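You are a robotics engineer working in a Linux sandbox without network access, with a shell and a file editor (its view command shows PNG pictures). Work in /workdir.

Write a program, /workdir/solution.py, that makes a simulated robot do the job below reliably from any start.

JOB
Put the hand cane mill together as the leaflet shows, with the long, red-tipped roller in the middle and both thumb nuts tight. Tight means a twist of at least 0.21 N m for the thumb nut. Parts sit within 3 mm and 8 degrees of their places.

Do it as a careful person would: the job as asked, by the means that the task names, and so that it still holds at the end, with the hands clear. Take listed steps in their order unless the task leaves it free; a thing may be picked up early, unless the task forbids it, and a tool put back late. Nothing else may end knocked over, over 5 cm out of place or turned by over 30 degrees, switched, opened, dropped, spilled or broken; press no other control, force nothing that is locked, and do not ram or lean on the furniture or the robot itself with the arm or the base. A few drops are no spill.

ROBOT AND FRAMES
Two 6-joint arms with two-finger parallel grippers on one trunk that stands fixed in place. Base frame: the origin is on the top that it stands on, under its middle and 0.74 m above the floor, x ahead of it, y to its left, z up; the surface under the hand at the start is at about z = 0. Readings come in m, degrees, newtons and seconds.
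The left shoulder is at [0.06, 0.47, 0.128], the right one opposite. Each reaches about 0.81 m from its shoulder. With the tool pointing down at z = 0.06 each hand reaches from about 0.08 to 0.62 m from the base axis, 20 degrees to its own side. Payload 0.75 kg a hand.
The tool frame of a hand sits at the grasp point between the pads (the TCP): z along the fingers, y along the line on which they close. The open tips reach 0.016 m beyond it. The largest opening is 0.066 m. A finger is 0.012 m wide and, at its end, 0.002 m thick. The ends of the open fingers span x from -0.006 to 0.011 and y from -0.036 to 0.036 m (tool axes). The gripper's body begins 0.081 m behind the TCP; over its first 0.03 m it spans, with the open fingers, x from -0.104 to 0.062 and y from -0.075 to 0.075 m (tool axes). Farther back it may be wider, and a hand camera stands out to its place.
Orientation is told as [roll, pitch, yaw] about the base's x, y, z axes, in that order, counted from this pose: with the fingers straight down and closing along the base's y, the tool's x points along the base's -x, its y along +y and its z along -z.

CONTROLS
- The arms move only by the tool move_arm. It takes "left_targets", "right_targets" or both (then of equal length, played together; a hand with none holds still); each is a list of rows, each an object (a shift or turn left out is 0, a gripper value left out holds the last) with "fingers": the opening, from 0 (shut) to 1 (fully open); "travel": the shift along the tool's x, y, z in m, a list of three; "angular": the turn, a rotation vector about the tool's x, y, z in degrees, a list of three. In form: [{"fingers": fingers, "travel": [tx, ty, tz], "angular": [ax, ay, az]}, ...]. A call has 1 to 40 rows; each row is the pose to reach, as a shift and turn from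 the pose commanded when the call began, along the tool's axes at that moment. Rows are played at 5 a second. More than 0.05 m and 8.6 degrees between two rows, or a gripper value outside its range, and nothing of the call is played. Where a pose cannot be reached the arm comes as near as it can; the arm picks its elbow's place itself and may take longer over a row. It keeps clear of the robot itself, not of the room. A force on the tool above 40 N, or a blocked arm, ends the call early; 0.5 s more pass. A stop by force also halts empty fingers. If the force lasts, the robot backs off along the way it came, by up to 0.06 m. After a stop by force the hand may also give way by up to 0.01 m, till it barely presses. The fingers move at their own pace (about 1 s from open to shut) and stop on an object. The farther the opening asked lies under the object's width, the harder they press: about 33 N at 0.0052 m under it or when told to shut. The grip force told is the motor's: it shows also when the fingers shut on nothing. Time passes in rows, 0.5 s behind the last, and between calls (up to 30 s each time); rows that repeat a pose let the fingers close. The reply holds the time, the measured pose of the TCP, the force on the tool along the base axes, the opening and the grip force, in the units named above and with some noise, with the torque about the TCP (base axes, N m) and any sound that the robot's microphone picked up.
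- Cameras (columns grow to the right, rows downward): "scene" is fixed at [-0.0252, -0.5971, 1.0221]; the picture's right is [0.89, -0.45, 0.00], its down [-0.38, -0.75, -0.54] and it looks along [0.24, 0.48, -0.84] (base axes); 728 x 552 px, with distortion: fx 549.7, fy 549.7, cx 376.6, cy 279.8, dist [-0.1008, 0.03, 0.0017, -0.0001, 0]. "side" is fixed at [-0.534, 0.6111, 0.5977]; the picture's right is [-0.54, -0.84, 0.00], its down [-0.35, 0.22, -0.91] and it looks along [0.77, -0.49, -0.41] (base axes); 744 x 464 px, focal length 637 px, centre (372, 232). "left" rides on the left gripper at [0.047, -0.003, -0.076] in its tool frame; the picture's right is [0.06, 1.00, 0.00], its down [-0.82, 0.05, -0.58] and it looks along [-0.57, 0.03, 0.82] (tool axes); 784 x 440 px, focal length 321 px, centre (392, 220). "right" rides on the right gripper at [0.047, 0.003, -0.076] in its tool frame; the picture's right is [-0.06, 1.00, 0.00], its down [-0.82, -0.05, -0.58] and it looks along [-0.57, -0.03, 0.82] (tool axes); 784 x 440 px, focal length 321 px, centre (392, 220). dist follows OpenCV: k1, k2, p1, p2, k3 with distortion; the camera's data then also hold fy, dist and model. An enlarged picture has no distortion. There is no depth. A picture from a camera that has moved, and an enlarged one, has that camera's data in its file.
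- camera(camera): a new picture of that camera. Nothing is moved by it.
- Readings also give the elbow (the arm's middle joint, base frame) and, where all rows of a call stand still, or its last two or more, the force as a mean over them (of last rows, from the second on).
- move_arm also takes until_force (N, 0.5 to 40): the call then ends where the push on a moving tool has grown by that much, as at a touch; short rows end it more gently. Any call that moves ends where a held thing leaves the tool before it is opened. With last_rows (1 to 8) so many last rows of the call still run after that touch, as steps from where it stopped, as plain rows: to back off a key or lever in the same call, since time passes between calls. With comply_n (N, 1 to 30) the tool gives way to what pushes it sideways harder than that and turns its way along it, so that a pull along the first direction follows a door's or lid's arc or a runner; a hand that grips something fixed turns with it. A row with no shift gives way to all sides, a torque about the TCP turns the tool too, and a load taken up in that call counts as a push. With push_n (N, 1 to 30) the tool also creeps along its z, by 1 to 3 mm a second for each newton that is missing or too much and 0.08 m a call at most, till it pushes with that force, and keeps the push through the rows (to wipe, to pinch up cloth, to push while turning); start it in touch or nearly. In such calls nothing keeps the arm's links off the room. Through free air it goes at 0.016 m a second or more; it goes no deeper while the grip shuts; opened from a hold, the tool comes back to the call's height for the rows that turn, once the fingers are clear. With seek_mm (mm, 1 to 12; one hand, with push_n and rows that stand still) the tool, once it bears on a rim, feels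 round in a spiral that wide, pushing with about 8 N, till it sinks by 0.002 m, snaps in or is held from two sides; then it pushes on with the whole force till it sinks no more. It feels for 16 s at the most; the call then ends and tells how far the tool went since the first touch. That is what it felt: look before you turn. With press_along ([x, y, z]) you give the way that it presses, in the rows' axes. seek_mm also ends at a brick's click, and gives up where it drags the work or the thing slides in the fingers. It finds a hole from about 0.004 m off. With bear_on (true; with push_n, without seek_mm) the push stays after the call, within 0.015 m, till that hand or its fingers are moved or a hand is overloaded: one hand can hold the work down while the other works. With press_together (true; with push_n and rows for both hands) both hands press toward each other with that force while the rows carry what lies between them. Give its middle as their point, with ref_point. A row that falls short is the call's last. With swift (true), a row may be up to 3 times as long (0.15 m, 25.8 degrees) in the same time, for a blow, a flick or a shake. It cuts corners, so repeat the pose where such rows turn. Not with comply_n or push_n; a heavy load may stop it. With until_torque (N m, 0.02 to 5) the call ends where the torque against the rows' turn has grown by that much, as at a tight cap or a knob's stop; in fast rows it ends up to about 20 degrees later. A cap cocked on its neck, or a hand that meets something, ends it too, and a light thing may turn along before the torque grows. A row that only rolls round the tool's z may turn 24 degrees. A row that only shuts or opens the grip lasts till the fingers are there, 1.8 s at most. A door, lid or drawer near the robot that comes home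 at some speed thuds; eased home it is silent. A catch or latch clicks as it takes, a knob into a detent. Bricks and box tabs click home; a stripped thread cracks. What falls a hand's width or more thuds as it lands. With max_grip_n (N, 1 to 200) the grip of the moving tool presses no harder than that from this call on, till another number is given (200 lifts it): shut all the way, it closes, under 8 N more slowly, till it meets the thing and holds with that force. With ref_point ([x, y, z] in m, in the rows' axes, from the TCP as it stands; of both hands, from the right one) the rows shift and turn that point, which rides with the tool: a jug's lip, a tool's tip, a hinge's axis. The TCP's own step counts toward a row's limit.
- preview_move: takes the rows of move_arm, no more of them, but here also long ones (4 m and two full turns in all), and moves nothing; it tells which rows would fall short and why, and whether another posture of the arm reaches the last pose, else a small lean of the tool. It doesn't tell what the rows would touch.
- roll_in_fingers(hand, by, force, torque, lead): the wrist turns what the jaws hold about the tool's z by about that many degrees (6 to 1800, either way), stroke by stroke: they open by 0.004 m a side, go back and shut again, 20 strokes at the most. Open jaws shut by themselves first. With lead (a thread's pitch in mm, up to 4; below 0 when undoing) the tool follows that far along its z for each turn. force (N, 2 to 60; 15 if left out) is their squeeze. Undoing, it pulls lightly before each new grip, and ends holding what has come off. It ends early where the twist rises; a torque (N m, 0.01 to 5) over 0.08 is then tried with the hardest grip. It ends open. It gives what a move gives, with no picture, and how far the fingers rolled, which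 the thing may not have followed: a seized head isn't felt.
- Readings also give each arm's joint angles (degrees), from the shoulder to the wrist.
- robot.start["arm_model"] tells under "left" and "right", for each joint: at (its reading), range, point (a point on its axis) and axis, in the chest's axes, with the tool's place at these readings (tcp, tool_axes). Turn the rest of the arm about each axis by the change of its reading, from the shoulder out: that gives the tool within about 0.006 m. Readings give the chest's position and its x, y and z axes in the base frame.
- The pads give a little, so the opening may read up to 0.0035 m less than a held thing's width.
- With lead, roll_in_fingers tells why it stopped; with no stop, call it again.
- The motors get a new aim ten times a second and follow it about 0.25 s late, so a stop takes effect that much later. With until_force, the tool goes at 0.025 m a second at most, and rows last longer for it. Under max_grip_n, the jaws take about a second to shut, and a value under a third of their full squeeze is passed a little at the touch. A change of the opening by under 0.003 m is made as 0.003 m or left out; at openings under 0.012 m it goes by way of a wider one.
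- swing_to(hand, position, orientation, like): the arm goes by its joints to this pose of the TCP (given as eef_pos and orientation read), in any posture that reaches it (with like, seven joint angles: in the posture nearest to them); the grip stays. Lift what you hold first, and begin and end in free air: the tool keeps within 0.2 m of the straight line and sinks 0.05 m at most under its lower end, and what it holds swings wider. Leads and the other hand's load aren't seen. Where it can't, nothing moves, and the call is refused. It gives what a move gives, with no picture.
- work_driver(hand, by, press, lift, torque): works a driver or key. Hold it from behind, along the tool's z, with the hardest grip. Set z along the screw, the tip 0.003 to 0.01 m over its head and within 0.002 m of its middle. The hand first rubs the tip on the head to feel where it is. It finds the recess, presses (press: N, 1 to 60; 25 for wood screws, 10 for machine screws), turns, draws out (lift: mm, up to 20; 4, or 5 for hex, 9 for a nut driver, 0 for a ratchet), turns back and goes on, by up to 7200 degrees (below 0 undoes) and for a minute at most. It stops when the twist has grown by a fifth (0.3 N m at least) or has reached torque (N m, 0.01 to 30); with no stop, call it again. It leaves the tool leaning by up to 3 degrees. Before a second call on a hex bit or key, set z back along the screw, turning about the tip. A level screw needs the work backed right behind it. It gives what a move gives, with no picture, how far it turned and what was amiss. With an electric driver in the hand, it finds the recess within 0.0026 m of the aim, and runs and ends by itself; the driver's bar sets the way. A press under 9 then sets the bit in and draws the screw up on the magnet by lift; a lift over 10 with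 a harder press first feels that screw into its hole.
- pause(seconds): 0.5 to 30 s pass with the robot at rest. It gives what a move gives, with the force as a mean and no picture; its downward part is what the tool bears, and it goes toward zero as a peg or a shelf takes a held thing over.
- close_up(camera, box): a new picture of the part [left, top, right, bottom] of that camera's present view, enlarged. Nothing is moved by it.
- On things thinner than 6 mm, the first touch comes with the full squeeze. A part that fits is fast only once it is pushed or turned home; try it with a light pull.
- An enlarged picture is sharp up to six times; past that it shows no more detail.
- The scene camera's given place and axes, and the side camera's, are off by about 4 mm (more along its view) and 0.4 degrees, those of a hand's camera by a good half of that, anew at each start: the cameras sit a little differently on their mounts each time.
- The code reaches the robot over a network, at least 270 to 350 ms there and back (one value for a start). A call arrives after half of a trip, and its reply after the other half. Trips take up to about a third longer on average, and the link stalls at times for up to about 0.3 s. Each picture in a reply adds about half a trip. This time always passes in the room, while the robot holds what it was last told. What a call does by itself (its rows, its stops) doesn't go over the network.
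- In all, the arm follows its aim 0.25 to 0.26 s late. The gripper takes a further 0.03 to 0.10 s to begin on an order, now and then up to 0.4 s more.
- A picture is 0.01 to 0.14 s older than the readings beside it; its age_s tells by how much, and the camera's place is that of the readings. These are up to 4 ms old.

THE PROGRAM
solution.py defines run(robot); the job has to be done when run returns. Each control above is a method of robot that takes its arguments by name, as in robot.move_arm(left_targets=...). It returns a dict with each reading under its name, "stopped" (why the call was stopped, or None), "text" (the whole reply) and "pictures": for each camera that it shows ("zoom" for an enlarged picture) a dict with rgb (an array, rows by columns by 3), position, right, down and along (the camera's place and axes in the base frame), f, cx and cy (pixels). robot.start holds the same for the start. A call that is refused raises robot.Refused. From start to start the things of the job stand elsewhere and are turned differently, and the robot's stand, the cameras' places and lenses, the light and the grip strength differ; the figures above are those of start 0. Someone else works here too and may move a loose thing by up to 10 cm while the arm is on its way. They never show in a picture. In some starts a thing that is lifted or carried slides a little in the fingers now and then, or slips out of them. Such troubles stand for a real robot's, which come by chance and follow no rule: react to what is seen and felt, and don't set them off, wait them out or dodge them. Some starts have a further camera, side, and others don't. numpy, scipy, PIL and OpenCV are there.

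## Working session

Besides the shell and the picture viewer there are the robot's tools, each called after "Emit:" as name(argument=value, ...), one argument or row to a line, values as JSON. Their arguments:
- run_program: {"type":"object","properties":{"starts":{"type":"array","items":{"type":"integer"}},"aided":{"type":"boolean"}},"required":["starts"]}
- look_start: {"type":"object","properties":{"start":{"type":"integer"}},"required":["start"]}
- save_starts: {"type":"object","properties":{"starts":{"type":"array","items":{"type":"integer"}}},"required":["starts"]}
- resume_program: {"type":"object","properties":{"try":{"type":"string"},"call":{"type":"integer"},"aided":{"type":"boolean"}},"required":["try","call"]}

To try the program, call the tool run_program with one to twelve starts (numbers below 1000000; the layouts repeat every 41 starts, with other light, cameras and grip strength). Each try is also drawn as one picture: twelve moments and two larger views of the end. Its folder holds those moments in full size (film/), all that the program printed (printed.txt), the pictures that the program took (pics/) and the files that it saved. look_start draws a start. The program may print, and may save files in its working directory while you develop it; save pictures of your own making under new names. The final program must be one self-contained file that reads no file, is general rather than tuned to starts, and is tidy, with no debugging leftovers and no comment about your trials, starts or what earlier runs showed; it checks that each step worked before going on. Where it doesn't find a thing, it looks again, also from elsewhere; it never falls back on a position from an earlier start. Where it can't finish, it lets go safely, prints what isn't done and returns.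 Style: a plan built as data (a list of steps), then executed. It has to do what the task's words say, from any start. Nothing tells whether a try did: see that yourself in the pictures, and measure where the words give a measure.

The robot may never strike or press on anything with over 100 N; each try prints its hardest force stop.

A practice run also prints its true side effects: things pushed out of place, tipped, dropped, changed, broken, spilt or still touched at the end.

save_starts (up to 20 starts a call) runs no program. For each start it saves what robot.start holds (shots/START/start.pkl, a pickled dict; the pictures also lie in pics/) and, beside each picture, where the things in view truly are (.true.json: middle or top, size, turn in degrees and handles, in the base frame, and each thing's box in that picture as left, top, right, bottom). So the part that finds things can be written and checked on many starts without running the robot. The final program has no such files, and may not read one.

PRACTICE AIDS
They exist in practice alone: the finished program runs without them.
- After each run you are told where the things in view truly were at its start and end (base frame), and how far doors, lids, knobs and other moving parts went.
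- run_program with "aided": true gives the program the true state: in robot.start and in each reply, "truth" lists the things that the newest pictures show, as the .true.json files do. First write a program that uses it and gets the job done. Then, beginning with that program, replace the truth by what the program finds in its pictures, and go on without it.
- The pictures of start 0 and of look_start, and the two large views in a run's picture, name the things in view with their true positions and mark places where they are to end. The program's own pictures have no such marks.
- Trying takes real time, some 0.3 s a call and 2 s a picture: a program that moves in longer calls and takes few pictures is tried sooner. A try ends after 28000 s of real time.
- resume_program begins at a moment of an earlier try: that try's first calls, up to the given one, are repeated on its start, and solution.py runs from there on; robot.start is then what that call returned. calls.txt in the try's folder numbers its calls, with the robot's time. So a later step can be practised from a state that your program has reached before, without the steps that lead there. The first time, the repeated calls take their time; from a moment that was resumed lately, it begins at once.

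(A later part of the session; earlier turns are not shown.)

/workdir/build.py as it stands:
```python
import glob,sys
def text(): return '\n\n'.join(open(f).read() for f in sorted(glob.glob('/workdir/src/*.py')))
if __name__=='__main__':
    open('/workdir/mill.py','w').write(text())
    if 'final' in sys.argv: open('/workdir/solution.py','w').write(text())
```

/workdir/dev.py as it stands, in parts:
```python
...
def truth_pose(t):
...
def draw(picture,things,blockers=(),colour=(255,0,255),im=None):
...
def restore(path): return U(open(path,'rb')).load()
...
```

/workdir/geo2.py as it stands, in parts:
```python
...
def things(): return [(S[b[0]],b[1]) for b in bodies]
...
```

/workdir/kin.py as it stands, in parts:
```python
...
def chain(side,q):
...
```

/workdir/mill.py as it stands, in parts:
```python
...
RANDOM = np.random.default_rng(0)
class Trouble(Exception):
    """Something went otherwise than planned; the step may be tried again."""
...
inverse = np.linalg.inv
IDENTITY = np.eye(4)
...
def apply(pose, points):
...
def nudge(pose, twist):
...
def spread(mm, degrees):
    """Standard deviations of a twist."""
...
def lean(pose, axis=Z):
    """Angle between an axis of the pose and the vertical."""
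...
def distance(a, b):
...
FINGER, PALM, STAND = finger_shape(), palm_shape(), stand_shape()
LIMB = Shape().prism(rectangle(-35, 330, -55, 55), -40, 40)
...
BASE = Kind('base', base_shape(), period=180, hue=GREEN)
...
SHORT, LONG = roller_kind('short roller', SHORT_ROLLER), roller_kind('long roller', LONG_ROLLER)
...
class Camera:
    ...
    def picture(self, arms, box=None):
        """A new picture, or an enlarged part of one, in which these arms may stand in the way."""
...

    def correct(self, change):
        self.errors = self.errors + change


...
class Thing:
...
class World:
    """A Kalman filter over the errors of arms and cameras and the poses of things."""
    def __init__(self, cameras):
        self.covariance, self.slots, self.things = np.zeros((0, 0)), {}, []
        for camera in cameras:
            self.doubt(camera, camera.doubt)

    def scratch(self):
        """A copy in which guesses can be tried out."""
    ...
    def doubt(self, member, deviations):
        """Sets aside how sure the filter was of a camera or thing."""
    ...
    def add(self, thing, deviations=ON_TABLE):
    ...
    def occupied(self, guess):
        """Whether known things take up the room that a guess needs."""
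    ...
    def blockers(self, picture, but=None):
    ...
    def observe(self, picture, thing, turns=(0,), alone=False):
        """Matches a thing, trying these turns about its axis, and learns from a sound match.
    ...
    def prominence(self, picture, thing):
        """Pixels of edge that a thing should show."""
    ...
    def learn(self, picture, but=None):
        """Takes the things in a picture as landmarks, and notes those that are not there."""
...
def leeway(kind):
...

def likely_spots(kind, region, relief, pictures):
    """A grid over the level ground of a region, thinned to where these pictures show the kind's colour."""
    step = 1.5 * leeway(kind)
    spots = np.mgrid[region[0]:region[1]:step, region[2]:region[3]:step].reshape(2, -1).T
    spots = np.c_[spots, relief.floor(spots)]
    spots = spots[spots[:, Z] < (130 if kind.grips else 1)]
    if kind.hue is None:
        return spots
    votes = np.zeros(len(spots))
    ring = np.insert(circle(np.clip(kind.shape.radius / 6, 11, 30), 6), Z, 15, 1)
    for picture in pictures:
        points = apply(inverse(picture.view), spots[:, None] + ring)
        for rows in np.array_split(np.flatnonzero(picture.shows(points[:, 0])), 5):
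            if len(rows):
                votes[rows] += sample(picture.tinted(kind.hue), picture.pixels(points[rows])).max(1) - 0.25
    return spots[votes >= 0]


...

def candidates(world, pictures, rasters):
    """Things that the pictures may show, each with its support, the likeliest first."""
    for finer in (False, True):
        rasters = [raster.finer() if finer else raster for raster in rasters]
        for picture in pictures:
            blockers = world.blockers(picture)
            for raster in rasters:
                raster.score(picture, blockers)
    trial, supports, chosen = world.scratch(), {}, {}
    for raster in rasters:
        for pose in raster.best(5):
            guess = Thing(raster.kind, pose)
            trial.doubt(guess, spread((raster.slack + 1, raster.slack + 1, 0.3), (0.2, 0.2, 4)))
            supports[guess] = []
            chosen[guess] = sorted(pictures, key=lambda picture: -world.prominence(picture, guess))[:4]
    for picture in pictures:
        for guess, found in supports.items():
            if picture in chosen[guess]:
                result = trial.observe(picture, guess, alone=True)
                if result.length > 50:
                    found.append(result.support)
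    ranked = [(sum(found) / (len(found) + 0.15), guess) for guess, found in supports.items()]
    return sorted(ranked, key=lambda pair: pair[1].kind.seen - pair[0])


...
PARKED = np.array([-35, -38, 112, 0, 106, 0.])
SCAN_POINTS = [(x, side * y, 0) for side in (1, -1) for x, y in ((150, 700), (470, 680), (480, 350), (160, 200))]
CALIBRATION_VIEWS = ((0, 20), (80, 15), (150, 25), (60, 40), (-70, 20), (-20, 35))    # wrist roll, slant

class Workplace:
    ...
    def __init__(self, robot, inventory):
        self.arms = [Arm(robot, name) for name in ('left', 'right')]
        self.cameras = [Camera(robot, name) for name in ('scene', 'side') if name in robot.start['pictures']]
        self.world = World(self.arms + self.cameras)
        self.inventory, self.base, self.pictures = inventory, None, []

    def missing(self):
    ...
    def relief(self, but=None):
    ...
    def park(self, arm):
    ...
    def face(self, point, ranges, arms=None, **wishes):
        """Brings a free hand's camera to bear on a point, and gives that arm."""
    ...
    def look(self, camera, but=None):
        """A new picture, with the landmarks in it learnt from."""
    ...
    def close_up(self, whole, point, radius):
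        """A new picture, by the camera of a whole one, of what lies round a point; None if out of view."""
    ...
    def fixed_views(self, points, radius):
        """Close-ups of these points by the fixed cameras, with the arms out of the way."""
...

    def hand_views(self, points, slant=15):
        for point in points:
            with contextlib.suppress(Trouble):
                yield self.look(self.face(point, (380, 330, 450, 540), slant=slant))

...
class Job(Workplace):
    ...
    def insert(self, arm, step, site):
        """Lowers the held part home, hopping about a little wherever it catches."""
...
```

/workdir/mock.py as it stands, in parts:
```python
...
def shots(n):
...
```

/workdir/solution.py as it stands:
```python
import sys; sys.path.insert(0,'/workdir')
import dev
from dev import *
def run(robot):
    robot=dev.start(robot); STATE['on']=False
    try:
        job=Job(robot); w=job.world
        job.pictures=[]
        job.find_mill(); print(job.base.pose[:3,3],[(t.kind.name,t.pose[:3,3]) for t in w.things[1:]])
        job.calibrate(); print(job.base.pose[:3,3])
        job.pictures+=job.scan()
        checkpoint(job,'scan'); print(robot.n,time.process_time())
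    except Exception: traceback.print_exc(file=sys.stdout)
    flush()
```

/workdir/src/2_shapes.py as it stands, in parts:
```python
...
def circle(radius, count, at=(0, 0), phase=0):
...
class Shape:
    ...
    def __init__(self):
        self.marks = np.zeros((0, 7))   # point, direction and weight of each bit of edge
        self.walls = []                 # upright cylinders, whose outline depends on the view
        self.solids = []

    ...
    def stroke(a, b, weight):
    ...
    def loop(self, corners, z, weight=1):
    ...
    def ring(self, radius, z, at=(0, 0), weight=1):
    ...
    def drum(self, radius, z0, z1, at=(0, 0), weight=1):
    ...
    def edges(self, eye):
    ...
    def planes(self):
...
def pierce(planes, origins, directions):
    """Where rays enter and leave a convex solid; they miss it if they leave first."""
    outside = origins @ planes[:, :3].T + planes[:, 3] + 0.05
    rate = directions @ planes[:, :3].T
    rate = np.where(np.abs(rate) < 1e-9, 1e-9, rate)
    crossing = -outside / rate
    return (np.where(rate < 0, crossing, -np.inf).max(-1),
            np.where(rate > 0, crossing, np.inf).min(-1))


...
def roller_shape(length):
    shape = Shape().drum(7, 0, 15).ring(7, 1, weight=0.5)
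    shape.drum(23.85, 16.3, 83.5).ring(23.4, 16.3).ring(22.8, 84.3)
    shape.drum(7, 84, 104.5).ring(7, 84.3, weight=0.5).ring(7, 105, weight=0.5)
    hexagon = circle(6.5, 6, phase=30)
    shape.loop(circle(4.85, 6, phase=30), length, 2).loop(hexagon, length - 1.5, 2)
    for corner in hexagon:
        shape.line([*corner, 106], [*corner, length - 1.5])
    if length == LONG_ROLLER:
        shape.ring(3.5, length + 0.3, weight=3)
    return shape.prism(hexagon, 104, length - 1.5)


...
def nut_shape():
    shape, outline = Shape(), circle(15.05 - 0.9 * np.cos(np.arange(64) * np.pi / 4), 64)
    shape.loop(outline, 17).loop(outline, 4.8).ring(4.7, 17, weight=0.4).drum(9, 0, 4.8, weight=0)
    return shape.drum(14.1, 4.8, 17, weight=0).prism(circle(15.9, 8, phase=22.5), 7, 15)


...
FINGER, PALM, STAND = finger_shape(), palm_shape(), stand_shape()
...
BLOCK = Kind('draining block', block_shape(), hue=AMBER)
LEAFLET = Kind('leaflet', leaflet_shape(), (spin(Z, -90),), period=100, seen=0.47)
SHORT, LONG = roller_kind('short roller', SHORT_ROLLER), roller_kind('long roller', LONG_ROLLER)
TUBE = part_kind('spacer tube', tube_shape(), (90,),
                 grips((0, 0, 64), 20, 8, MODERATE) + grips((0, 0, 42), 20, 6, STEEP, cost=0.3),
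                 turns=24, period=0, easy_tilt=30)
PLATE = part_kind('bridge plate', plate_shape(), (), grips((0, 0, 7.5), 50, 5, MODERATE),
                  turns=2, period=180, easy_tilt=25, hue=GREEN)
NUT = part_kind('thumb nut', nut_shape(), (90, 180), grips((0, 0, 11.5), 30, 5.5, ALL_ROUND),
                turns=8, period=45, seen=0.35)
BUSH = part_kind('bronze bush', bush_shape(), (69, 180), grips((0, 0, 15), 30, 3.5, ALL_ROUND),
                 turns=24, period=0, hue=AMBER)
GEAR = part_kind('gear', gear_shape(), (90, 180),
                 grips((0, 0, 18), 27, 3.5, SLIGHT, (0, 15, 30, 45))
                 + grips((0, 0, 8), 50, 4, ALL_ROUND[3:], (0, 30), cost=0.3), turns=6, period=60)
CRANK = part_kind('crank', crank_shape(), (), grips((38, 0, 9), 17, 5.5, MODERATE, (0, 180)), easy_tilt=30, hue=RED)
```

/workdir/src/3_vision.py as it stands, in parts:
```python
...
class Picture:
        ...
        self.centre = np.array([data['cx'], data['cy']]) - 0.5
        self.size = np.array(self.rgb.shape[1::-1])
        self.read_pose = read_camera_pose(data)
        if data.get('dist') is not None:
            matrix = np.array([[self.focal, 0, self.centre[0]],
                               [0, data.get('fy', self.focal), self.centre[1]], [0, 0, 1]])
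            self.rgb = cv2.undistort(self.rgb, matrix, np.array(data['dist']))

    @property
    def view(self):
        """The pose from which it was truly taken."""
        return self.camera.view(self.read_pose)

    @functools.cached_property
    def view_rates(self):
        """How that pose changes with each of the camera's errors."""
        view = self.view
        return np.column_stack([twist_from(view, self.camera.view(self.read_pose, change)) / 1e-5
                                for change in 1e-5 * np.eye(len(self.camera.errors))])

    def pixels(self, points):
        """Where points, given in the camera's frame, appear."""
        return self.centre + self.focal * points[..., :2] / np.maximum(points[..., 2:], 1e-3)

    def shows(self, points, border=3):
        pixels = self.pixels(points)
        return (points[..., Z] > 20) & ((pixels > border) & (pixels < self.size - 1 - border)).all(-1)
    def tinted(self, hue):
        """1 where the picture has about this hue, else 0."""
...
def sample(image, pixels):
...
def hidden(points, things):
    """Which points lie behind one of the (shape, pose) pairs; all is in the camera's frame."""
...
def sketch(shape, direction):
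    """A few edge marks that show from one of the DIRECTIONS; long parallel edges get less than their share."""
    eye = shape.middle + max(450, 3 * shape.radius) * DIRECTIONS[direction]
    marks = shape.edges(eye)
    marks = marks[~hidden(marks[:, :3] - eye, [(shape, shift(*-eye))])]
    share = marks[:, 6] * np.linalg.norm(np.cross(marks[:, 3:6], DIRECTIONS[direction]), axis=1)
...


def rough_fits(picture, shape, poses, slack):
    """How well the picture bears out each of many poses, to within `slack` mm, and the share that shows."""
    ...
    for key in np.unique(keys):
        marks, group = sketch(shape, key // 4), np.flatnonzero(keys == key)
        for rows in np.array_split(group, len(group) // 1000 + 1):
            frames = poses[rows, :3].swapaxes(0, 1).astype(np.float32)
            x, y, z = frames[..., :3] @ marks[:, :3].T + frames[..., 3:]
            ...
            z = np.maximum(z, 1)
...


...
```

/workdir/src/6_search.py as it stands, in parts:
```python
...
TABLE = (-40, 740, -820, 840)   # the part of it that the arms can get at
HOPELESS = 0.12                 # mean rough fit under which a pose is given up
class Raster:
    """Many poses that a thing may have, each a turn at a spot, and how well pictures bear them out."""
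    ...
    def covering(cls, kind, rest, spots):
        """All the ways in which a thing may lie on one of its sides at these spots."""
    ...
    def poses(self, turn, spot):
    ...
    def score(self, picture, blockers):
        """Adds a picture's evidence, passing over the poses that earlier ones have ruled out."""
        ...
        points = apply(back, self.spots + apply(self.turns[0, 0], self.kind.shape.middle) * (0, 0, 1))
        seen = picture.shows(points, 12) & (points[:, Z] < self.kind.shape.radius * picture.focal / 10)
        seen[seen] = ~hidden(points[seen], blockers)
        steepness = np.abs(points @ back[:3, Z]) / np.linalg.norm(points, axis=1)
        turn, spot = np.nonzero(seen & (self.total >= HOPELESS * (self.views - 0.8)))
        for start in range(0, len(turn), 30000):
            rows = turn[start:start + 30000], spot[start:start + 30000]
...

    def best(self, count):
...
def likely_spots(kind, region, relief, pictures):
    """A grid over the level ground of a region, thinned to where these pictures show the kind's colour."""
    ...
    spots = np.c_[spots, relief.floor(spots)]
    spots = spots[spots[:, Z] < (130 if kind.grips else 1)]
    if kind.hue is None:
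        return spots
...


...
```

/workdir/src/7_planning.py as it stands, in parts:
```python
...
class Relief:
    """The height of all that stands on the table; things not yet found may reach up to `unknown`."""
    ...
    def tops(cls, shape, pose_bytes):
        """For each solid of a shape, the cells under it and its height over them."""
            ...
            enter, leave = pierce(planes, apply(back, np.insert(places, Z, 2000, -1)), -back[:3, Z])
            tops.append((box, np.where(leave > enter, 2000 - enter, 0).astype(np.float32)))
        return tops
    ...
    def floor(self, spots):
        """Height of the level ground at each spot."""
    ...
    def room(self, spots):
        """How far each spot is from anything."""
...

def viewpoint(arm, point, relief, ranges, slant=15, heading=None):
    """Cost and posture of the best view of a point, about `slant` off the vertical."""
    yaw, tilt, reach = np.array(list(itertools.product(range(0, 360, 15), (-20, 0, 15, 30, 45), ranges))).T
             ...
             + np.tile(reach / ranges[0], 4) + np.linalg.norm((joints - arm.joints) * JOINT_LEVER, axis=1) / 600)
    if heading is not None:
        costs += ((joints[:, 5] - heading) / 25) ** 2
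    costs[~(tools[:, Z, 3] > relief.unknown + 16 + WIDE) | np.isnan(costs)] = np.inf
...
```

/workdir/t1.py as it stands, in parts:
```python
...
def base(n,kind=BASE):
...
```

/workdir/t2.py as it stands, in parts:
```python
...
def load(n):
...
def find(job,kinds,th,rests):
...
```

```bash
cd /workdir && python3 build.py && python3 -c "
import cProfile,pstats,sys
sys.argv=['t2.py','7']
cProfile.run(open('t2.py').read(),'tmp/prof')
pstats.Stats('tmp/prof').sort_stats('cumtime').print_stats(22)" | cut -c1-150 | tail -32; grep -n "roll\|torque" runs/029_start3/log.txt | head -5; grep -n "twist" runs/029_start3/printed.txt
```

```text
Sat Dec 26 09:26:12 2026    tmp/prof

         9609653 function calls (9589906 primitive calls) in 102.535 seconds

   Ordered by: cumulative time
   List reduced from 2487 to 22 due to restriction <22>

   ncalls  tottime  percall  cumtime  percall filename:lineno(function)
    390/1    0.010    0.000  102.576  102.576 {built-in method builtins.exec}
        2    0.002    0.001  101.089   50.545 <string>:9(find)
        2    0.015    0.008   95.594   47.797 /workdir/mill.py:1119(candidates)
      960    2.009    0.002   81.506    0.085 /workdir/mill.py:1072(score)
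     1214   15.406    0.013   45.190    0.037 /workdir/mill.py:662(rough_fits)
     4108    2.985    0.001   35.372    0.009 /workdir/mill.py:515(hidden)
    83345   10.885    0.000   31.127    0.000 /workdir/mill.py:184(pierce)
   317297   23.840    0.000   23.840    0.000 {method 'reduce' of 'numpy.ufunc' objects}
   106028    0.117    0.000   17.967    0.000 /workdir/mill.py:506(sample)
   106028   17.757    0.000   17.757    0.000 {remap}
    84089    0.069    0.000   10.528    0.000 {method 'max' of 'numpy.ndarray' objects}
    85269    0.062    0.000    9.796    0.000 {method 'min' of 'numpy.ndarray' objects}
      320    0.080    0.000    9.468    0.030 /workdir/mill.py:972(observe)
      320    0.003    0.000    8.895    0.028 /workdir/dev.py:41(match)
      320    0.018    0.000    8.893    0.028 /workdir/mill.py:625(match)
       10    0.429    0.043    5.281    0.528 /workdir/mill.py:1096(likely_spots)
     1178    0.234    0.000    4.772    0.004 /workdir/mill.py:580(refine)
     2146    0.155    0.000    4.677    0.002 /workdir/mill.py:534(__init__)
24880/20106    0.027    0.000    4.036    0.000 {built-in method builtins.sorted}
     2400    0.002    0.000    4.012    0.002 /workdir/mill.py:1133(<lambda>)


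9:   long roller: sup 0.68 sur 1.5 len 168 d [ 0.41 -0.11  0.19 -0.02 -0.03 -0.1 ]
11:   short roller: sup 0.23 sur 0.4 len 135 d [ 0.13 -0.05  0.02  0.    0.01 -0.01]
12:   short roller: sup 0.65 sur 0.8 len 190 d [-0.02 -0.23  0.07 -0.03  0.05  0.06]
21:   short roller: sup 0.38 sur 0.2 len 50 d [ 0.07 -0.05  0.03  0.    0.01 -0.01]
24:   long roller: sup 0.55 sur 0.4 len 68 d [ 0.12 -0.03  0.04 -0.    0.   -0.01]
9:  twist 0.4 N m
19:  twist 0.46 N m
```

```bash
cd /workdir && python3 - <<'EOF'
import re
def sub(path,a,b,n=1):
    s=open(path).read(); assert s.count(a)>=1,(path,a); open(path,'w').write(s.replace(a,b) if n==0 else s.replace(a,b,n))
sub('src/2_shapes.py','''    outside = origins @ planes[:, :3].T + planes[:, 3] + 0.05
    rate = directions @ planes[:, :3].T
    rate = np.where(np.abs(rate) < 1e-9, 1e-9, rate)
    crossing = -outside / rate
    return (np.where(rate < 0, crossing, -np.inf).max(-1),
            np.where(rate > 0, crossing, np.inf).min(-1))
''','''    outside = planes[:, :3] @ np.reshape(origins, (-1, 3)).T + planes[:, 3:] + 0.05
    rate = planes[:, :3] @ np.reshape(directions, (-1, 3)).T + 1e-9
    crossing = -outside / rate
    return np.where(rate < 0, crossing, -np.inf).max(0), np.where(rate > 0, crossing, np.inf).min(0)
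''')
sub('src/7_planning.py','''            tops.append((box, np.where(leave > enter, 2000 - enter, 0).astype(np.float32)))''',
'''            tops.append((box, np.where(leave > enter, 2000 - enter, 0).reshape(places.shape[:2])))''')
sub('src/2_shapes.py',"shape.loop(outline, 17).loop(outline, 4.8).ring(4.7, 17, weight=0.4).drum(9, 0, 4.8, weight=0)",
 "shape.loop(outline, 17).loop(outline, 4.8).ring(4.7, 17, weight=0.4).ring(8.8, 0, weight=0.7).drum(9, 0, 4.8, weight=0)")
sub('src/6_search.py','''        seen = picture.shows(points, 12) & (points[:, Z] < self.kind.shape.radius * picture.focal / 10)
        seen[seen] = ~hidden(points[seen], blockers)
        steepness = np.abs(points @ back[:3, Z]) / np.linalg.norm(points, axis=1)
        turn, spot = np.nonzero(seen & (self.total >= HOPELESS * (self.views - 0.8)))
''','''        alive = self.total >= HOPELESS * (self.views - 0.8)
        seen = alive.any(0) & picture.shows(points, 12) & (points[:, Z] < self.kind.shape.radius * picture.focal / 10)
        seen[seen] = ~hidden(points[seen], blockers)
        steepness = np.abs(points @ back[:3, Z]) / np.linalg.norm(points, axis=1)
        turn, spot = np.nonzero(seen & alive)
''')
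EOF
python3 build.py; cat > t4.py <<'EOF'
from t2 import *
def rough(job,kinds,th,rests):
    rel=job.relief(); R=[]
    for k in kinds:
        sp=likely_spots(k,TABLE,rel,job.pictures); R+=[Raster.covering(k,r,sp) for r in k.rests if rests(k,r)]
    for finer in (0,1):
        R=[r.finer() if finer else r for r in R]
        for p in job.pictures:
            b=job.world.blockers(p)
            for r in R: r.score(p,b)
    out=[]
    for r in R:
        sc=(r.total/(r.views+1)); P=r.poses(sc.argmax(0),np.arange(len(r.spots))); s=sc.max(0); o=[]
        for q in r.best(5):
            v=s[np.abs(P-q).sum((1,2)).argmin()]; mid=apply(q,r.kind.shape.middle)[0]
            ok=[t for t in th if t['name'].split()[-1]==r.kind.name.split()[-1] and distance(np.array(t['centre'][:2])*1000,mid[:2])<25 and abs(t['tilt']-lean(q))<20]
            o.append(f"{v*100:.0f}{'*' if ok else ''}")
        out.append(f"{r.kind.name.split()[-1][:4]}{lean(q):.0f}:"+','.join(o))
    return ' '.join(out)
for n in map(int,sys.argv[1:]):
    job=load(n); th=shots(n)[1]; find(job,(LEAFLET,BLOCK),th,lambda k,r:1); t1=time.process_time()
    print(n,rough(job,(SHORT,TUBE,PLATE,NUT,BUSH,GEAR,CRANK),th,lambda k,r:k is SHORT or lean(r)<1),f'{time.process_time()-t1:.0f}s',flush=True)
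EOF
(python3 t4.py 0 1 2 4 6 > tmp/a.txt &  python3 t4.py 7 8 9 13 16 21 > tmp/b.txt; wait); cat tmp/a.txt tmp/b.txt
```

```text
0 roll0:39*,34*,33*,14,13 roll90:22,21,19,18,17 tube0:57*,55*,30,26,26 plat0:49*,32,32,28,26 nut0:73*,56,52,52,45 bush0:74*,70*,64*,50*,46* gear0:50*,49*,41*,38,32 cran0:47*,28*,23,23*,19* 31s
1 roll0:33*,26*,14,14*,11 roll90:23*,20,18,18,18 tube0:50*,47*,37,24,21 plat0:47*,35,35,29,29 nut0:71*,67*,54,52,49 bush0:70*,67*,66*,51*,43* gear0:53*,41*,41*,36,29 cran0:51*,32*,21*,20*,18* 31s
2 roll0:44*,25*,19*,14,13 roll90:22,20,17*,17,16 tube0:55*,53*,35,24,20 plat0:50*,32,32,24,22* nut0:69*,55,52,46,45* bush0:71*,63*,46*,41*,41* gear0:54*,49*,45*,36,29 cran0:47*,32*,22*,20*,19* 26s
4 roll0:34*,27*,25*,14*,14* roll90:23,22,19,19,18 tube0:58*,51*,31,22,22 plat0:45*,33,32,27,22 nut0:69*,68*,57,52,46 bush0:74*,66*,59*,52*,52* gear0:51*,47*,44*,30,30 cran0:52*,29*,26,25,19* 27s
6 roll0:35*,16,15,12,12 roll90:26*,26,24,24,21 tube0:66*,54*,42,25,22 plat0:48*,31,29,25,22 nut0:73*,63*,52,51,48 bush0:72*,60*,43*,42*,39* gear0:42*,41*,41*,31,30 cran0:52*,34*,29,29*,29* 30s
7 roll0:42*,35*,18*,15*,13 roll90:25,21,20,19,19 tube0:59*,55*,29,24,24 plat0:49*,32,32,31,28 nut0:59*,55,54*,47,44 bush0:71*,64*,54*,48*,46* gear0:50*,48*,39*,31,28 cran0:47*,30*,26,24*,24 31s
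8 roll0:31*,30*,23*,16*,13 roll90:18,18,17,17,17 tube0:56*,48*,35,28,26 plat0:48*,34,31,29,25 nut0:74*,67*,53,46,45 bush0:69*,62*,58*,43*,42* gear0:48*,47*,46*,32,30 cran0:58*,32*,26*,25*,24* 31s
9 roll0:26*,13,13,12,11 roll90:25*,21,21,21*,19* tube0:53*,45*,36,30,28 plat0:42*,31*,31,29,27 nut0:71*,70*,55,53,51 bush0:73*,66*,63*,43*,43* gear0:52*,51*,44*,36,27 cran0:46*,27*,26,25*,24 28s
13 roll0:34*,29*,17,14,11 roll90:21,19*,19,19,18 tube0:53*,46*,26,22,22 plat0:49*,30,30,29,28 nut0:68*,66*,49,48,43 bush0:61*,45*,44*,39*,39* gear0:45*,44*,36*,33,31 cran0:41*,22*,21,21*,20 27s
16 roll0:36*,25*,22*,15,12 roll90:19,18,18,17,17 tube0:60*,58*,25,23,23 plat0:51*,36,35,29,24 nut0:64*,58*,53,45,42* bush0:58*,52*,52*,42*,41* gear0:53*,48*,47*,43,29 cran0:51*,31*,25*,23*,22* 26s
21 roll0:38*,34*,19,18,15 roll90:23*,22,19,18,18 tube0:65*,63*,37,26,25 plat0:52*,34,33,28,26 nut0:75,68*,58,54,44 bush0:78*,69*,51*,47*,45* gear0:50*,48*,45*,34,32 cran0:50*,32*,24*,23*,16* 30s
```

```bash
cd /workdir && cat > t5.py <<'EOF'
from t2 import *
n=int(sys.argv[1]); job=load(n); th=shots(n)[1]; find(job,(LEAFLET,BLOCK),th,lambda k,r:1)
rel=job.relief(); r=Raster.covering(SHORT,SHORT.rests[1],likely_spots(SHORT,TABLE,rel,job.pictures))
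for finer in (0,1):
    if finer: r=r.finer()
    for p in job.pictures: r.score(p,job.world.blockers(p))
G=[Thing(SHORT,q) for q in r.best(6)]; T=[Thing(KINDS[t['name']],truth_pose(t)) for t in th if 'roller' in t['name'] and t['tilt']>40]
ims=[]
for g in T+G[:6-len(T)]:
    ps=sorted(job.pictures,key=lambda p:-job.world.prominence(p,g))[:3]; row=[]
    for p in ps:
        b=inverse(p.view); im=p.rgb[...,::-1].copy()
        if g not in T: draw(p,[(g.kind.shape,b@g.pose)],im=im)
        c=p.pixels(apply(b@g.pose,g.kind.shape.middle))[0]; h=int(95*p.focal/apply(b@g.pose,g.kind.shape.middle)[0,2])
        row.append(cv2.resize(cv2.getRectSubPix(im,(2*h,2*h),tuple(map(float,c))),(240,240),interpolation=cv2.INTER_CUBIC))
    ims.append(np.vstack(row))
cv2.imwrite('tmp/v.jpg',np.hstack(ims))
EOF
python3 t5.py 6
```

```text
(no output)
```

View /workdir/tmp/v.jpg

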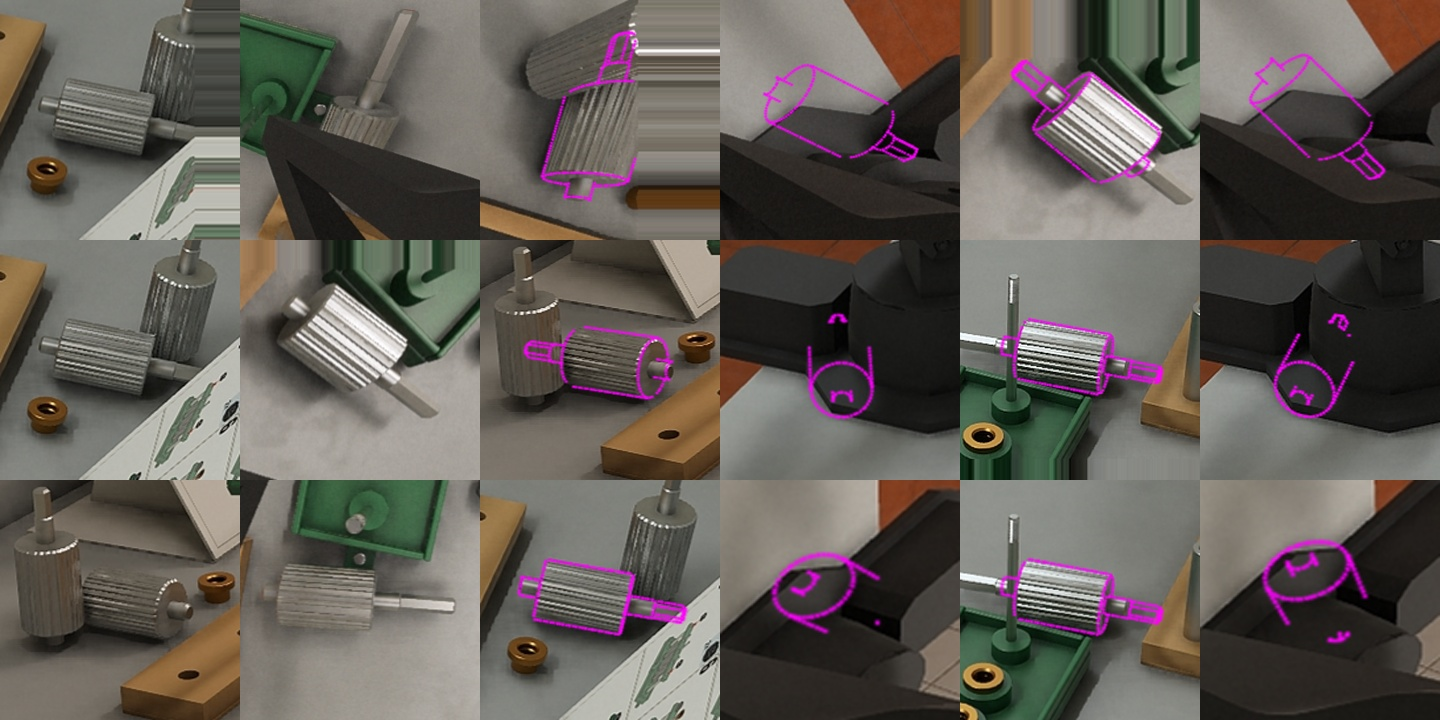

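```bash
cd /workdir
cat > ed.py <<'EOF'
def sub(path,a,b,n=1):
    path='/workdir/src/'+path if '/' not in path else path
    s=open(path).read(); assert s.count(a)>=1,(path,a); assert n==0 or s.count(a)==1,('many',path,a); open(path,'w').write(s.replace(a,b))
EOF
python3 - <<'EOF'
from ed import sub
sub('2_shapes.py','''        self.walls = []  ''','''        self.grain = np.zeros((0, 7))   # the same of a texture, whose edges have no exact place
        self.walls = []  ''')
sub('2_shapes.py','''    hexagon = circle(6.5, 6, phase=30)
    shape.loop(circle(4.85''','''    shape.grain = np.concatenate([shape.stroke([*at, 20], [*at, 80], 2) for at in circle(23.9, 16)])
    hexagon = circle(6.5, 6, phase=30)
    shape.loop(circle(4.85''')
sub('3_vision.py','''    marks = shape.edges(eye)
    marks = marks[~hidden''','''    marks = np.r_[shape.edges(eye), shape.grain]
    marks = marks[~hidden''')
sub('6_search.py','''    spots = spots[spots[:, Z] < (130 if kind.grips else 1)]
''','''    spots = spots[(spots[:, Z] < (130 if kind.grips else 1)) & (Relief([(STAND, IDENTITY)]).room(spots) > 10)]
''')
EOF
python3 build.py; sed -i 's/(SHORT,TUBE,PLATE,NUT,BUSH,GEAR,CRANK),th,lambda/(SHORT,NUT),th,lambda/' t4.py
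(python3 t4.py 0 1 2 4 6 > tmp/a.txt &  python3 t4.py 7 8 9 13 16 21 > tmp/b.txt; wait); cat tmp/a.txt tmp/b.txt
```

```text
0 roll0:37*,36*,32*,20,18 roll90:26,25,25,25,25 nut0:73*,56,52,52,45 19s
1 roll0:32*,29*,16*,16*,15 roll90:27*,26,25,25,23* nut0:71*,67*,54,52,49 20s
2 roll0:37*,24*,21*,17,16 roll90:32,31*,28,24*,23* nut0:69*,55,52,46,45* 19s
4 roll0:30*,26*,24*,19*,17* roll90:25,24,24,24,24 nut0:69*,68*,57,52,46 20s
6 roll0:31*,21,19,18,18 roll90:38*,37*,36,35,30 nut0:73*,63*,52,51,48 19s
7 roll0:40*,34*,23,21*,21* roll90:28,27,27,26,26 nut0:59*,55,54*,47,44 21s
8 roll0:29*,28*,24*,19,18 roll90:28,27,26,25,25 nut0:74*,67*,53,46,45 21s
9 roll0:28*,19,19,17,17 roll90:33*,32,30,29,28* nut0:71*,70*,55,53,51 21s
13 roll0:34*,34*,18,16,16 roll90:29*,27*,26,26,25 nut0:68*,66*,49,48,43 18s
16 roll0:34*,29*,23*,19,16* roll90:30,30,28,27,26 nut0:64*,58*,53,45,42* 16s
21 roll0:34*,34*,22,19,19 roll90:40,38*,28,27,27* nut0:75,68*,58,54,44 18s
```

```bash
cd /workdir && python3 - <<'EOF'
from ed import sub
sub('6_search.py','''def likely_spots(kind, region, relief, pictures):
    """A grid over the level ground of a region, thinned to where these pictures show the kind's colour."""
    step = 1.5 * leeway(kind)
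    spots = np.mgrid[region[0]:region[1]:step, region[2]:region[3]:step].reshape(2, -1).T
    spots = np.c_[spots, relief.floor(spots)]
    spots = spots[(spots[:, Z] < (130 if kind.grips else 1)) & (Relief([(STAND, IDENTITY)]).room(spots) > 10)]
''','''def likely_spots(kind, region, relief, pictures, highest):
    """A grid over the level ground of a region, thinned to where these pictures show the kind's colour."""
    step = 1.5 * leeway(kind)
    spots = np.mgrid[region[0]:region[1]:step, region[2]:region[3]:step].reshape(2, -1).T
    spots = np.c_[spots, relief.floor(spots)]
    spots = spots[(spots[:, Z] <= highest) & (Relief([(STAND, IDENTITY)]).room(spots) > 10)]
''')
sub('6_search.py','''    votes = np.zeros(len(spots))
    ring = np.insert(circle(np.clip(kind.shape.radius / 6, 11, 30), 6), Z, 15, 1)
    for picture in pictures:
        points = apply(inverse(picture.view), spots[:, None] + ring)
        for rows in np.array_split(np.flatnonzero(picture.shows(points[:, 0])), 5):
            if len(rows):
                votes[rows] += sample(picture.tinted(kind.hue), picture.pixels(points[rows])).max(1) - 0.25
    return spots[votes >= 0]
''','''    votes = np.zeros(len(spots))
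    ring = np.insert(circle(np.clip(kind.shape.radius / 6, 11, 30), 6), Z, 15, 1)
    for picture in pictures:
        back, tint = inverse(picture.view), picture.tinted(kind.hue)
        for rows in batches(np.flatnonzero(picture.shows(apply(back, spots))), 20000):
            votes[rows] += sample(tint, picture.pixels(apply(back, spots[rows, None] + ring))).max(1) - 0.25
    return spots[votes >= 0]
''')
sub('6_search.py','''        turn, spot = np.nonzero(seen & alive)
        for start in range(0, len(turn), 30000):
            rows = turn[start:start + 30000], spot[start:start + 30000]
            scores, shares = rough_fits(picture, self.kind.shape, back @ self.poses(*rows), self.slack)
            self.total[rows] += steepness[rows[1]] * np.maximum(scores, 0)
            self.views[rows] += steepness[rows[1]] * shares
''','''        for rows in batches(np.argwhere(seen & alive), 30000):
            turn, spot = rows.T
            scores, shares = rough_fits(picture, self.kind.shape, back @ self.poses(turn, spot), self.slack)
            self.total[turn, spot] += steepness[spot] * np.maximum(scores, 0)
            self.views[turn, spot] += steepness[spot] * shares
''')
sub('3_vision.py','''        marks, group = sketch(shape, key // 4), np.flatnonzero(keys == key)
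        for rows in np.array_split(group, len(group) // 1000 + 1):
''','''        marks = sketch(shape, key // 4)
        for rows in batches(np.flatnonzero(keys == key), 1000):
''')
sub('3_vision.py','''def rough_fits(''','''def batches(rows, size):
    return (rows[start:start + size] for start in range(0, len(rows), size))


def rough_fits(''')
s=open('src/6_search.py').read()
i=s.index('def candidates')
s=s[:i]+'''def candidates(world, pictures, rasters, count):
    """Things that the pictures may show, each with its support, the likeliest first."""
    rasters = [raster for raster in rasters if len(raster.spots)]
    for finer in (False, True):
        rasters = [raster.finer() if finer else raster for raster in rasters]
        for picture in pictures:
            blockers = world.blockers(picture)
            for raster in rasters:
                raster.score(picture, blockers)
    trial, supports, chosen = world.scratch(), {}, {}
    for raster in rasters:
        guesses = (Thing(raster.kind, pose) for pose in raster.best(40))
        for guess in itertools.islice(itertools.filterfalse(world.occupied, guesses), count):
            trial.doubt(guess, spread((raster.slack + 1, raster.slack + 1, 0.3), (0.2, 0.2, 4)))
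            supports[guess] = []
            chosen[guess] = sorted(pictures, key=lambda picture: -world.prominence(picture, guess))[:4]
    for picture in pictures:
        for guess, found in supports.items():
            if picture in chosen[guess]:
                result = trial.observe(picture, guess, alone=True)
                if result.length > 50:
                    found.append(result.support)
    ranked = [(sum(found) / (len(found) + 0.15) - 0.03 * (not guess.upright), guess) for guess, found in supports.items()]
    return sorted(ranked, key=lambda pair: pair[1].kind.seen - pair[0])
'''
open('src/6_search.py','w').write(s)
sub('5_world.py','''    def correct(self, change):
        self.pose = nudge(self.pose, change)
''','''    @property
    def middle(self):
        return apply(self.pose, self.kind.shape.middle)[0]

    @property
    def upright(self):
        return lean(self.pose) < 10

    def correct(self, change):
        self.pose = nudge(self.pose, change)
''')
s=open('src/8_workplace.py').read()
i=s.index('    def hand_views')
s=s[:i]+'''    def hand_views(self, points, radius=None):
        """Pictures of these points from above, or close-ups of what lies within a radius of them."""
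        for point in points:
            with contextlib.suppress(Trouble):
                whole = self.look(self.face(point, (330, 380, 450, 540) if radius else (380, 330, 450, 540), anew=True))
                yield radius and self.close_up(whole, point, radius) or whole

    # ------------------------------------------------------------ finding things

    def find_mill(self):
        """Finds the base, by which everything else is measured, and calibrates the arms on it."""
        for arm in self.arms:
            self.park(arm)
        fixed = [camera.picture(self.arms) for camera in self.cameras]
        for picture in itertools.chain(fixed, self.hand_views([(300, y, 0) for y in (0, 200, -200)])):
            spots = likely_spots(BASE, MILL_AREA, self.relief(), [picture], 0)
            for _, guess in candidates(self.world, [picture], [Raster.covering(BASE, IDENTITY, spots)], 5):
                self.base = self.world.add(guess, spread((15, 15, 0.05), (0.01, 0.01, 3)))
                zoomed = self.close_up(picture, guess.middle, 260)
                if zoomed and self.world.observe(zoomed, guess).sound and self.calibrate():
                    return
                self.world = World(self.arms + self.cameras)
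        raise Trouble('cannot find the base of the mill')

    def calibrate(self):
        """Shows the base to each camera, to those on the hands from several postures; tells if they saw it."""
        for picture in self.fixed_views([self.base.middle], 260):
            self.world.learn(picture)
        self.pictures = []
        for arm in self.arms:
            seen = 0
            for heading, slant in CALIBRATION_VIEWS:
                self.face(apply(self.base.pose, (0, 0, 30))[0], (300, 360, 430), [arm], slant=slant, heading=heading)
                self.pictures.append(arm.picture(self.arms))
                seen += self.world.observe(self.pictures[-1], self.base).sound
            if seen < 0.6 * len(CALIBRATION_VIEWS):
                return False
        return True

    def scan(self):
        """Pictures of the whole table."""
        pictures = list(self.hand_views(SCAN_POINTS + RANDOM.uniform(-30, 30, (len(SCAN_POINTS), 3)) * (1, 1, 0)))
        return pictures + self.fixed_views([(x, y, 0) for x in (170, 480) for y in (-520, 0, 520)], 400)

    def survey(self):
        """Finds the rest of the inventory; the furnishings need not be there."""
        pictures, self.pictures = self.pictures + self.scan(), []
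        self.search_table(pictures, FURNISHINGS, usual_only=True)
        self.inventory -= Counter(kind for kind in self.missing() if kind in FURNISHINGS)
        for kinds in (EASY_TO_SEE, HARD_TO_SEE):
            self.search_table(pictures, kinds, usual_only=True)
        self.follow_leads()
        self.search_table(pictures, self.missing())
        self.follow_leads()
        if self.missing():
            self.search_table(self.scan(), self.missing())
            self.follow_leads()

    def guesses(self, pictures, kinds, region, count, usual_only=False):
        """What the pictures may show of missing things, skipping what those found meanwhile rule out."""
        relief, rasters = self.relief(), []
        for kind in [kind for kind in kinds if self.missing()[kind]]:
            highest = 0 if usual_only and kind is not TUBE else 130
            spots = likely_spots(kind, region, relief, pictures, highest)
            rests = kind.rests[:1] if usual_only and kind not in LOOK_ALIKES else kind.rests
            rasters += [Raster.covering(kind, rest, spots) for rest in rests]
        for support, guess in candidates(self.world, pictures, rasters, count):
            if self.missing()[guess.kind] and not self.world.occupied(guess):
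                yield support - guess.kind.seen, guess

    def search_table(self, pictures, kinds, usual_only=False):
        """Takes up what the pictures show beyond doubt, and notes the rest as leads."""
        for margin, guess in self.guesses(pictures, kinds, TABLE, 5, usual_only):
            if guess.kind in FURNISHINGS:
                if margin > 0:
                    self.world.add(guess)
            elif margin > 0.08 and guess.upright and guess.kind not in LOOK_ALIKES:
                self.world.add(guess)
            elif margin > -0.12:
                self.leads.append((guess, 60))

    def forget(self, thing):
        """Takes a thing that is not where it was for missing."""
        self.world.things.remove(thing)
        self.leads.append((thing, 150))

    def follow_leads(self):
        """Looks closely, from several sides, at each place where a missing thing may be."""
        searched = []
        while self.leads:
            lead, radius = self.leads.pop(0)
            kinds = LOOK_ALIKES if lead.kind in LOOK_ALIKES else (lead.kind,)
            x, y, _ = lead.middle
            if any(self.missing()[kind] for kind in kinds) and (radius > 60 or not self.world.occupied(lead)) \\
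                    and not any(kinds == other and distance((x, y), spot) < 35 for other, spot in searched):
                searched.append((kinds, (x, y)))
                size = radius + lead.kind.shape.radius
                pictures = list(self.hand_views([(x, y, 20)] * 2, size)) + self.fixed_views([(x, y, 20)], size)
                for margin, guess in self.guesses(pictures, kinds, (x - radius, x + radius, y - radius, y + radius), 3):
                    if margin > 0:
                        self.world.add(guess)
'''
s=s.replace('''SCAN_POINTS = [(x, side * y, 0) for side in (1, -1) for x, y in ((150, 700), (470, 680), (480, 350), (160, 200))]
''','''MILL_AREA = (120, 560, -450, 450)
SCAN_POINTS = [(x, side * y, 0) for side in (1, -1) for x, y in ((150, 700), (470, 680), (480, 350), (160, 200))]
FURNISHINGS, LOOK_ALIKES = (LEAFLET, BLOCK), (SHORT, LONG)
EASY_TO_SEE, HARD_TO_SEE = (PLATE, CRANK, BUSH, GEAR, TUBE), (NUT, SHORT, LONG)
''')
s=s.replace("self.inventory, self.base, self.pictures = inventory, None, []","""self.inventory, self.base, self.pictures = inventory, None, []
        self.leads = []     # things that may be there, each with the radius in which to look""")
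open('src/8_workplace.py','w').write(s)
sub('7_planning.py','''def viewpoint(arm, point, relief, ranges, slant=15, heading=None):
    """Cost and posture of the best view of a point, about `slant` off the vertical."""''','''def viewpoint(arm, point, relief, ranges, slant=15, heading=None, anew=False):
    """Cost and posture of the best view of a point, about `slant` off the vertical, if asked from a new side."""''')
sub('7_planning.py','''    if heading is not None:
''','''    if anew:
        costs += 3 * (distance((tools @ arm.mount)[:, :3, 3], (arm.pose @ arm.mount)[:3, 3]) < 0.4 * reach.min())
    if heading is not None:
''')
sub('5_world.py','''        for camera in cameras:
            self.doubt(camera, camera.doubt)
''','''        for camera in cameras:
            camera.errors = np.zeros(len(camera.doubt))
            self.doubt(camera, camera.doubt)
''')
EOF
python3 build.py; cat > t2.py <<'EOF'
from mock import *
import mill as m, sys, glob
RUN='034'
def load(n):
    job=restore(glob.glob(f'/workdir/runs/{RUN}_start{n}/ck_scan.pkl')[0]); job.world.things=[job.base]; job.leads=[]
    for p in job.pictures: p.blockers=[(min((FINGER,PALM,LIMB),key=lambda q:abs(q.radius-s.radius)),x) for s,x in p.blockers]
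    return job
def ok(g,th,tilt=True): return g.kind in (LEAFLET,BASE) or any(t['name'].split()[-1]==g.kind.name.split()[-1] and distance(np.array(t['centre'][:2])*1000,g.middle[:2])<(15 if tilt else 50) and (not tilt or abs(t['tilt']-lean(g.pose))<20) for t in th)
if __name__=='__main__':
  for n in map(int,sys.argv[1:]):
    job=load(n); t0=time.process_time(); th=shots(n)[1]
    for k in (FURNISHINGS,EASY_TO_SEE,HARD_TO_SEE): job.search_table(job.pictures,k,True)
    print(n,'wrong',[g.kind.name for g in job.world.things if not ok(g,th)],'miss',[k.name.split()[-1][:4] for k in job.missing().elements()],
     'leads',' '.join(f"{g.kind.name[0]}{g.kind.name.split()[-1][:2]}{lean(g.pose):.0f}({g.middle[0]:.0f},{g.middle[1]:.0f}){'*' if ok(g,th,0) else ''}" for g,_ in job.leads if job.missing()[g.kind] and not job.world.occupied(g)),f'{time.process_time()-t0:.0f}s',flush=True)
EOF
(python3 t2.py 0 1 2 4 6 > tmp/a.txt &  python3 t2.py 7 8 9 13 16 21 > tmp/b.txt; wait); cat tmp/a.txt tmp/b.txt
```

```text
0 wrong [] miss ['roll', 'roll', 'roll'] leads sro0(316,470)* lro0(218,14)* sro0(218,14)* sro0(333,162)* lro0(316,471)* lro0(334,163)* lro90(551,-259) sro0(379,220) lro0(369,132)* 60s
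1 wrong [] miss ['roll', 'roll', 'roll', 'tube'] leads stu0(407,137)* lro0(218,91)* sro0(553,366)* sro0(563,377)* sro0(559,372)* sro90(539,325)* sro90(538,327)* lro0(560,374)* sro0(218,91)* lro0(549,361)* lro0(569,385)* sro90(513,329)* lro90(548,324)* lro90(551,328)* lro90(513,-123) lro0(197,86)* lro90(375,-0) 54s
2 wrong [] miss ['roll', 'roll', 'roll', 'bush'] leads sro0(277,588)* sro0(277,583)* sro0(556,414)* sro0(276,576)* lro90(253,477)* lro0(556,414)* lro0(276,583)* sro90(262,481)* lro0(278,595)* sro90(286,495)* sro90(286,488)* sro90(262,468)* lro0(272,556)* lro90(296,497)* lro90(257,477)* lro90(256,464)* sro90(256,470)* lro90(297,497)* 45s
4 wrong [] miss ['roll', 'roll', 'roll', 'gear'] leads gge0(239,-364)* sro0(539,305)* lro0(315,93)* sro0(596,132)* lro0(539,306)* sro0(600,139)* sro0(591,125)* lro0(596,132)* sro0(314,92)* lro0(591,126)* lro0(527,282)* 52s
6 wrong [] miss ['roll', 'roll', 'roll', 'bush'] leads sro0(577,403)* lro0(577,403)* lro90(293,173)* sro90(329,179)* sro90(548,356)* sro90(330,178)* sro90(522,355)* lro90(558,356)* lro90(340,180)* sro90(304,175)* lro90(511,356)* lro90(560,336)* 58s
7 wrong [] miss ['roll', 'roll', 'roll', 'tube', 'gear', 'gear'] leads stu0(431,292)* gge0(107,-188)* gge0(195,-129)* stu0(303,454) sro0(302,449)* sro0(305,468)* sro0(303,458)* sro0(237,590)* sro0(239,601)* lro90(285,241)* lro0(304,458)* lro0(239,601)* lro0(306,467)* lro0(238,591)* lro90(284,243)* lro0(291,429)* sro90(319,230)* sro90(295,213)* lro90(277,227)* sro90(271,207)* lro90(283,204)* sro90(292,239)* 60s
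8 wrong [] miss ['roll', 'roll', 'roll'] leads sro0(223,273)* lro0(223,272)* sro0(341,403)* sro0(341,297)* sro0(333,391)* lro0(332,391)* lro0(340,297)* lro0(349,310)* sro90(550,-151) 57s
9 wrong [] miss ['roll', 'roll', 'roll', 'tube'] leads stu0(419,414)* lro0(164,153)* sro0(163,153)* sro90(478,755)* sro90(472,729)* lro90(480,766)* sro90(325,568)* lro90(478,766)* sro90(352,560)* lro90(316,569)* lro90(362,556)* 48s
13 wrong [] miss ['roll', 'roll', 'roll', 'tube', 'tube', 'bush', 'bush', 'gear'] leads stu0(327,126)* bbu0(112,277)* stu0(327,176)* gge0(90,-71)* stu0(-11,-240) lro0(121,80)* sro0(121,81)* sro0(257,141)* sro90(452,396)* sro90(427,395)* lro0(258,141)* lro90(462,394)* lro0(277,134)* sro0(291,126)* lro90(415,401)* sro0(539,194) 51s
16 wrong [] miss ['roll', 'roll', 'roll', 'bush', 'gear'] leads bbu0(218,116)* bbu0(218,119)* bbu0(217,117)* gge0(74,-235)* sro0(248,193)* lro0(231,48)* sro0(238,406)* sro0(231,49)* lro0(237,405)* sro0(272,229)* lro0(244,198)* lro0(248,194)* lro0(222,156)* 46s
21 wrong ['thumb nut'] miss ['roll', 'roll', 'roll'] leads sro0(265,231)* lro0(265,231)* lro90(284,90)* sro0(542,118)* sro0(539,113)* lro90(284,88)* sro90(294,89)* lro0(543,121)* sro90(294,93)* sro90(321,92)* sro0(549,131)* lro90(331,93)* lro90(330,92)* lro0(535,108)* lro0(551,138)* sro90(323,77)* 51s
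```

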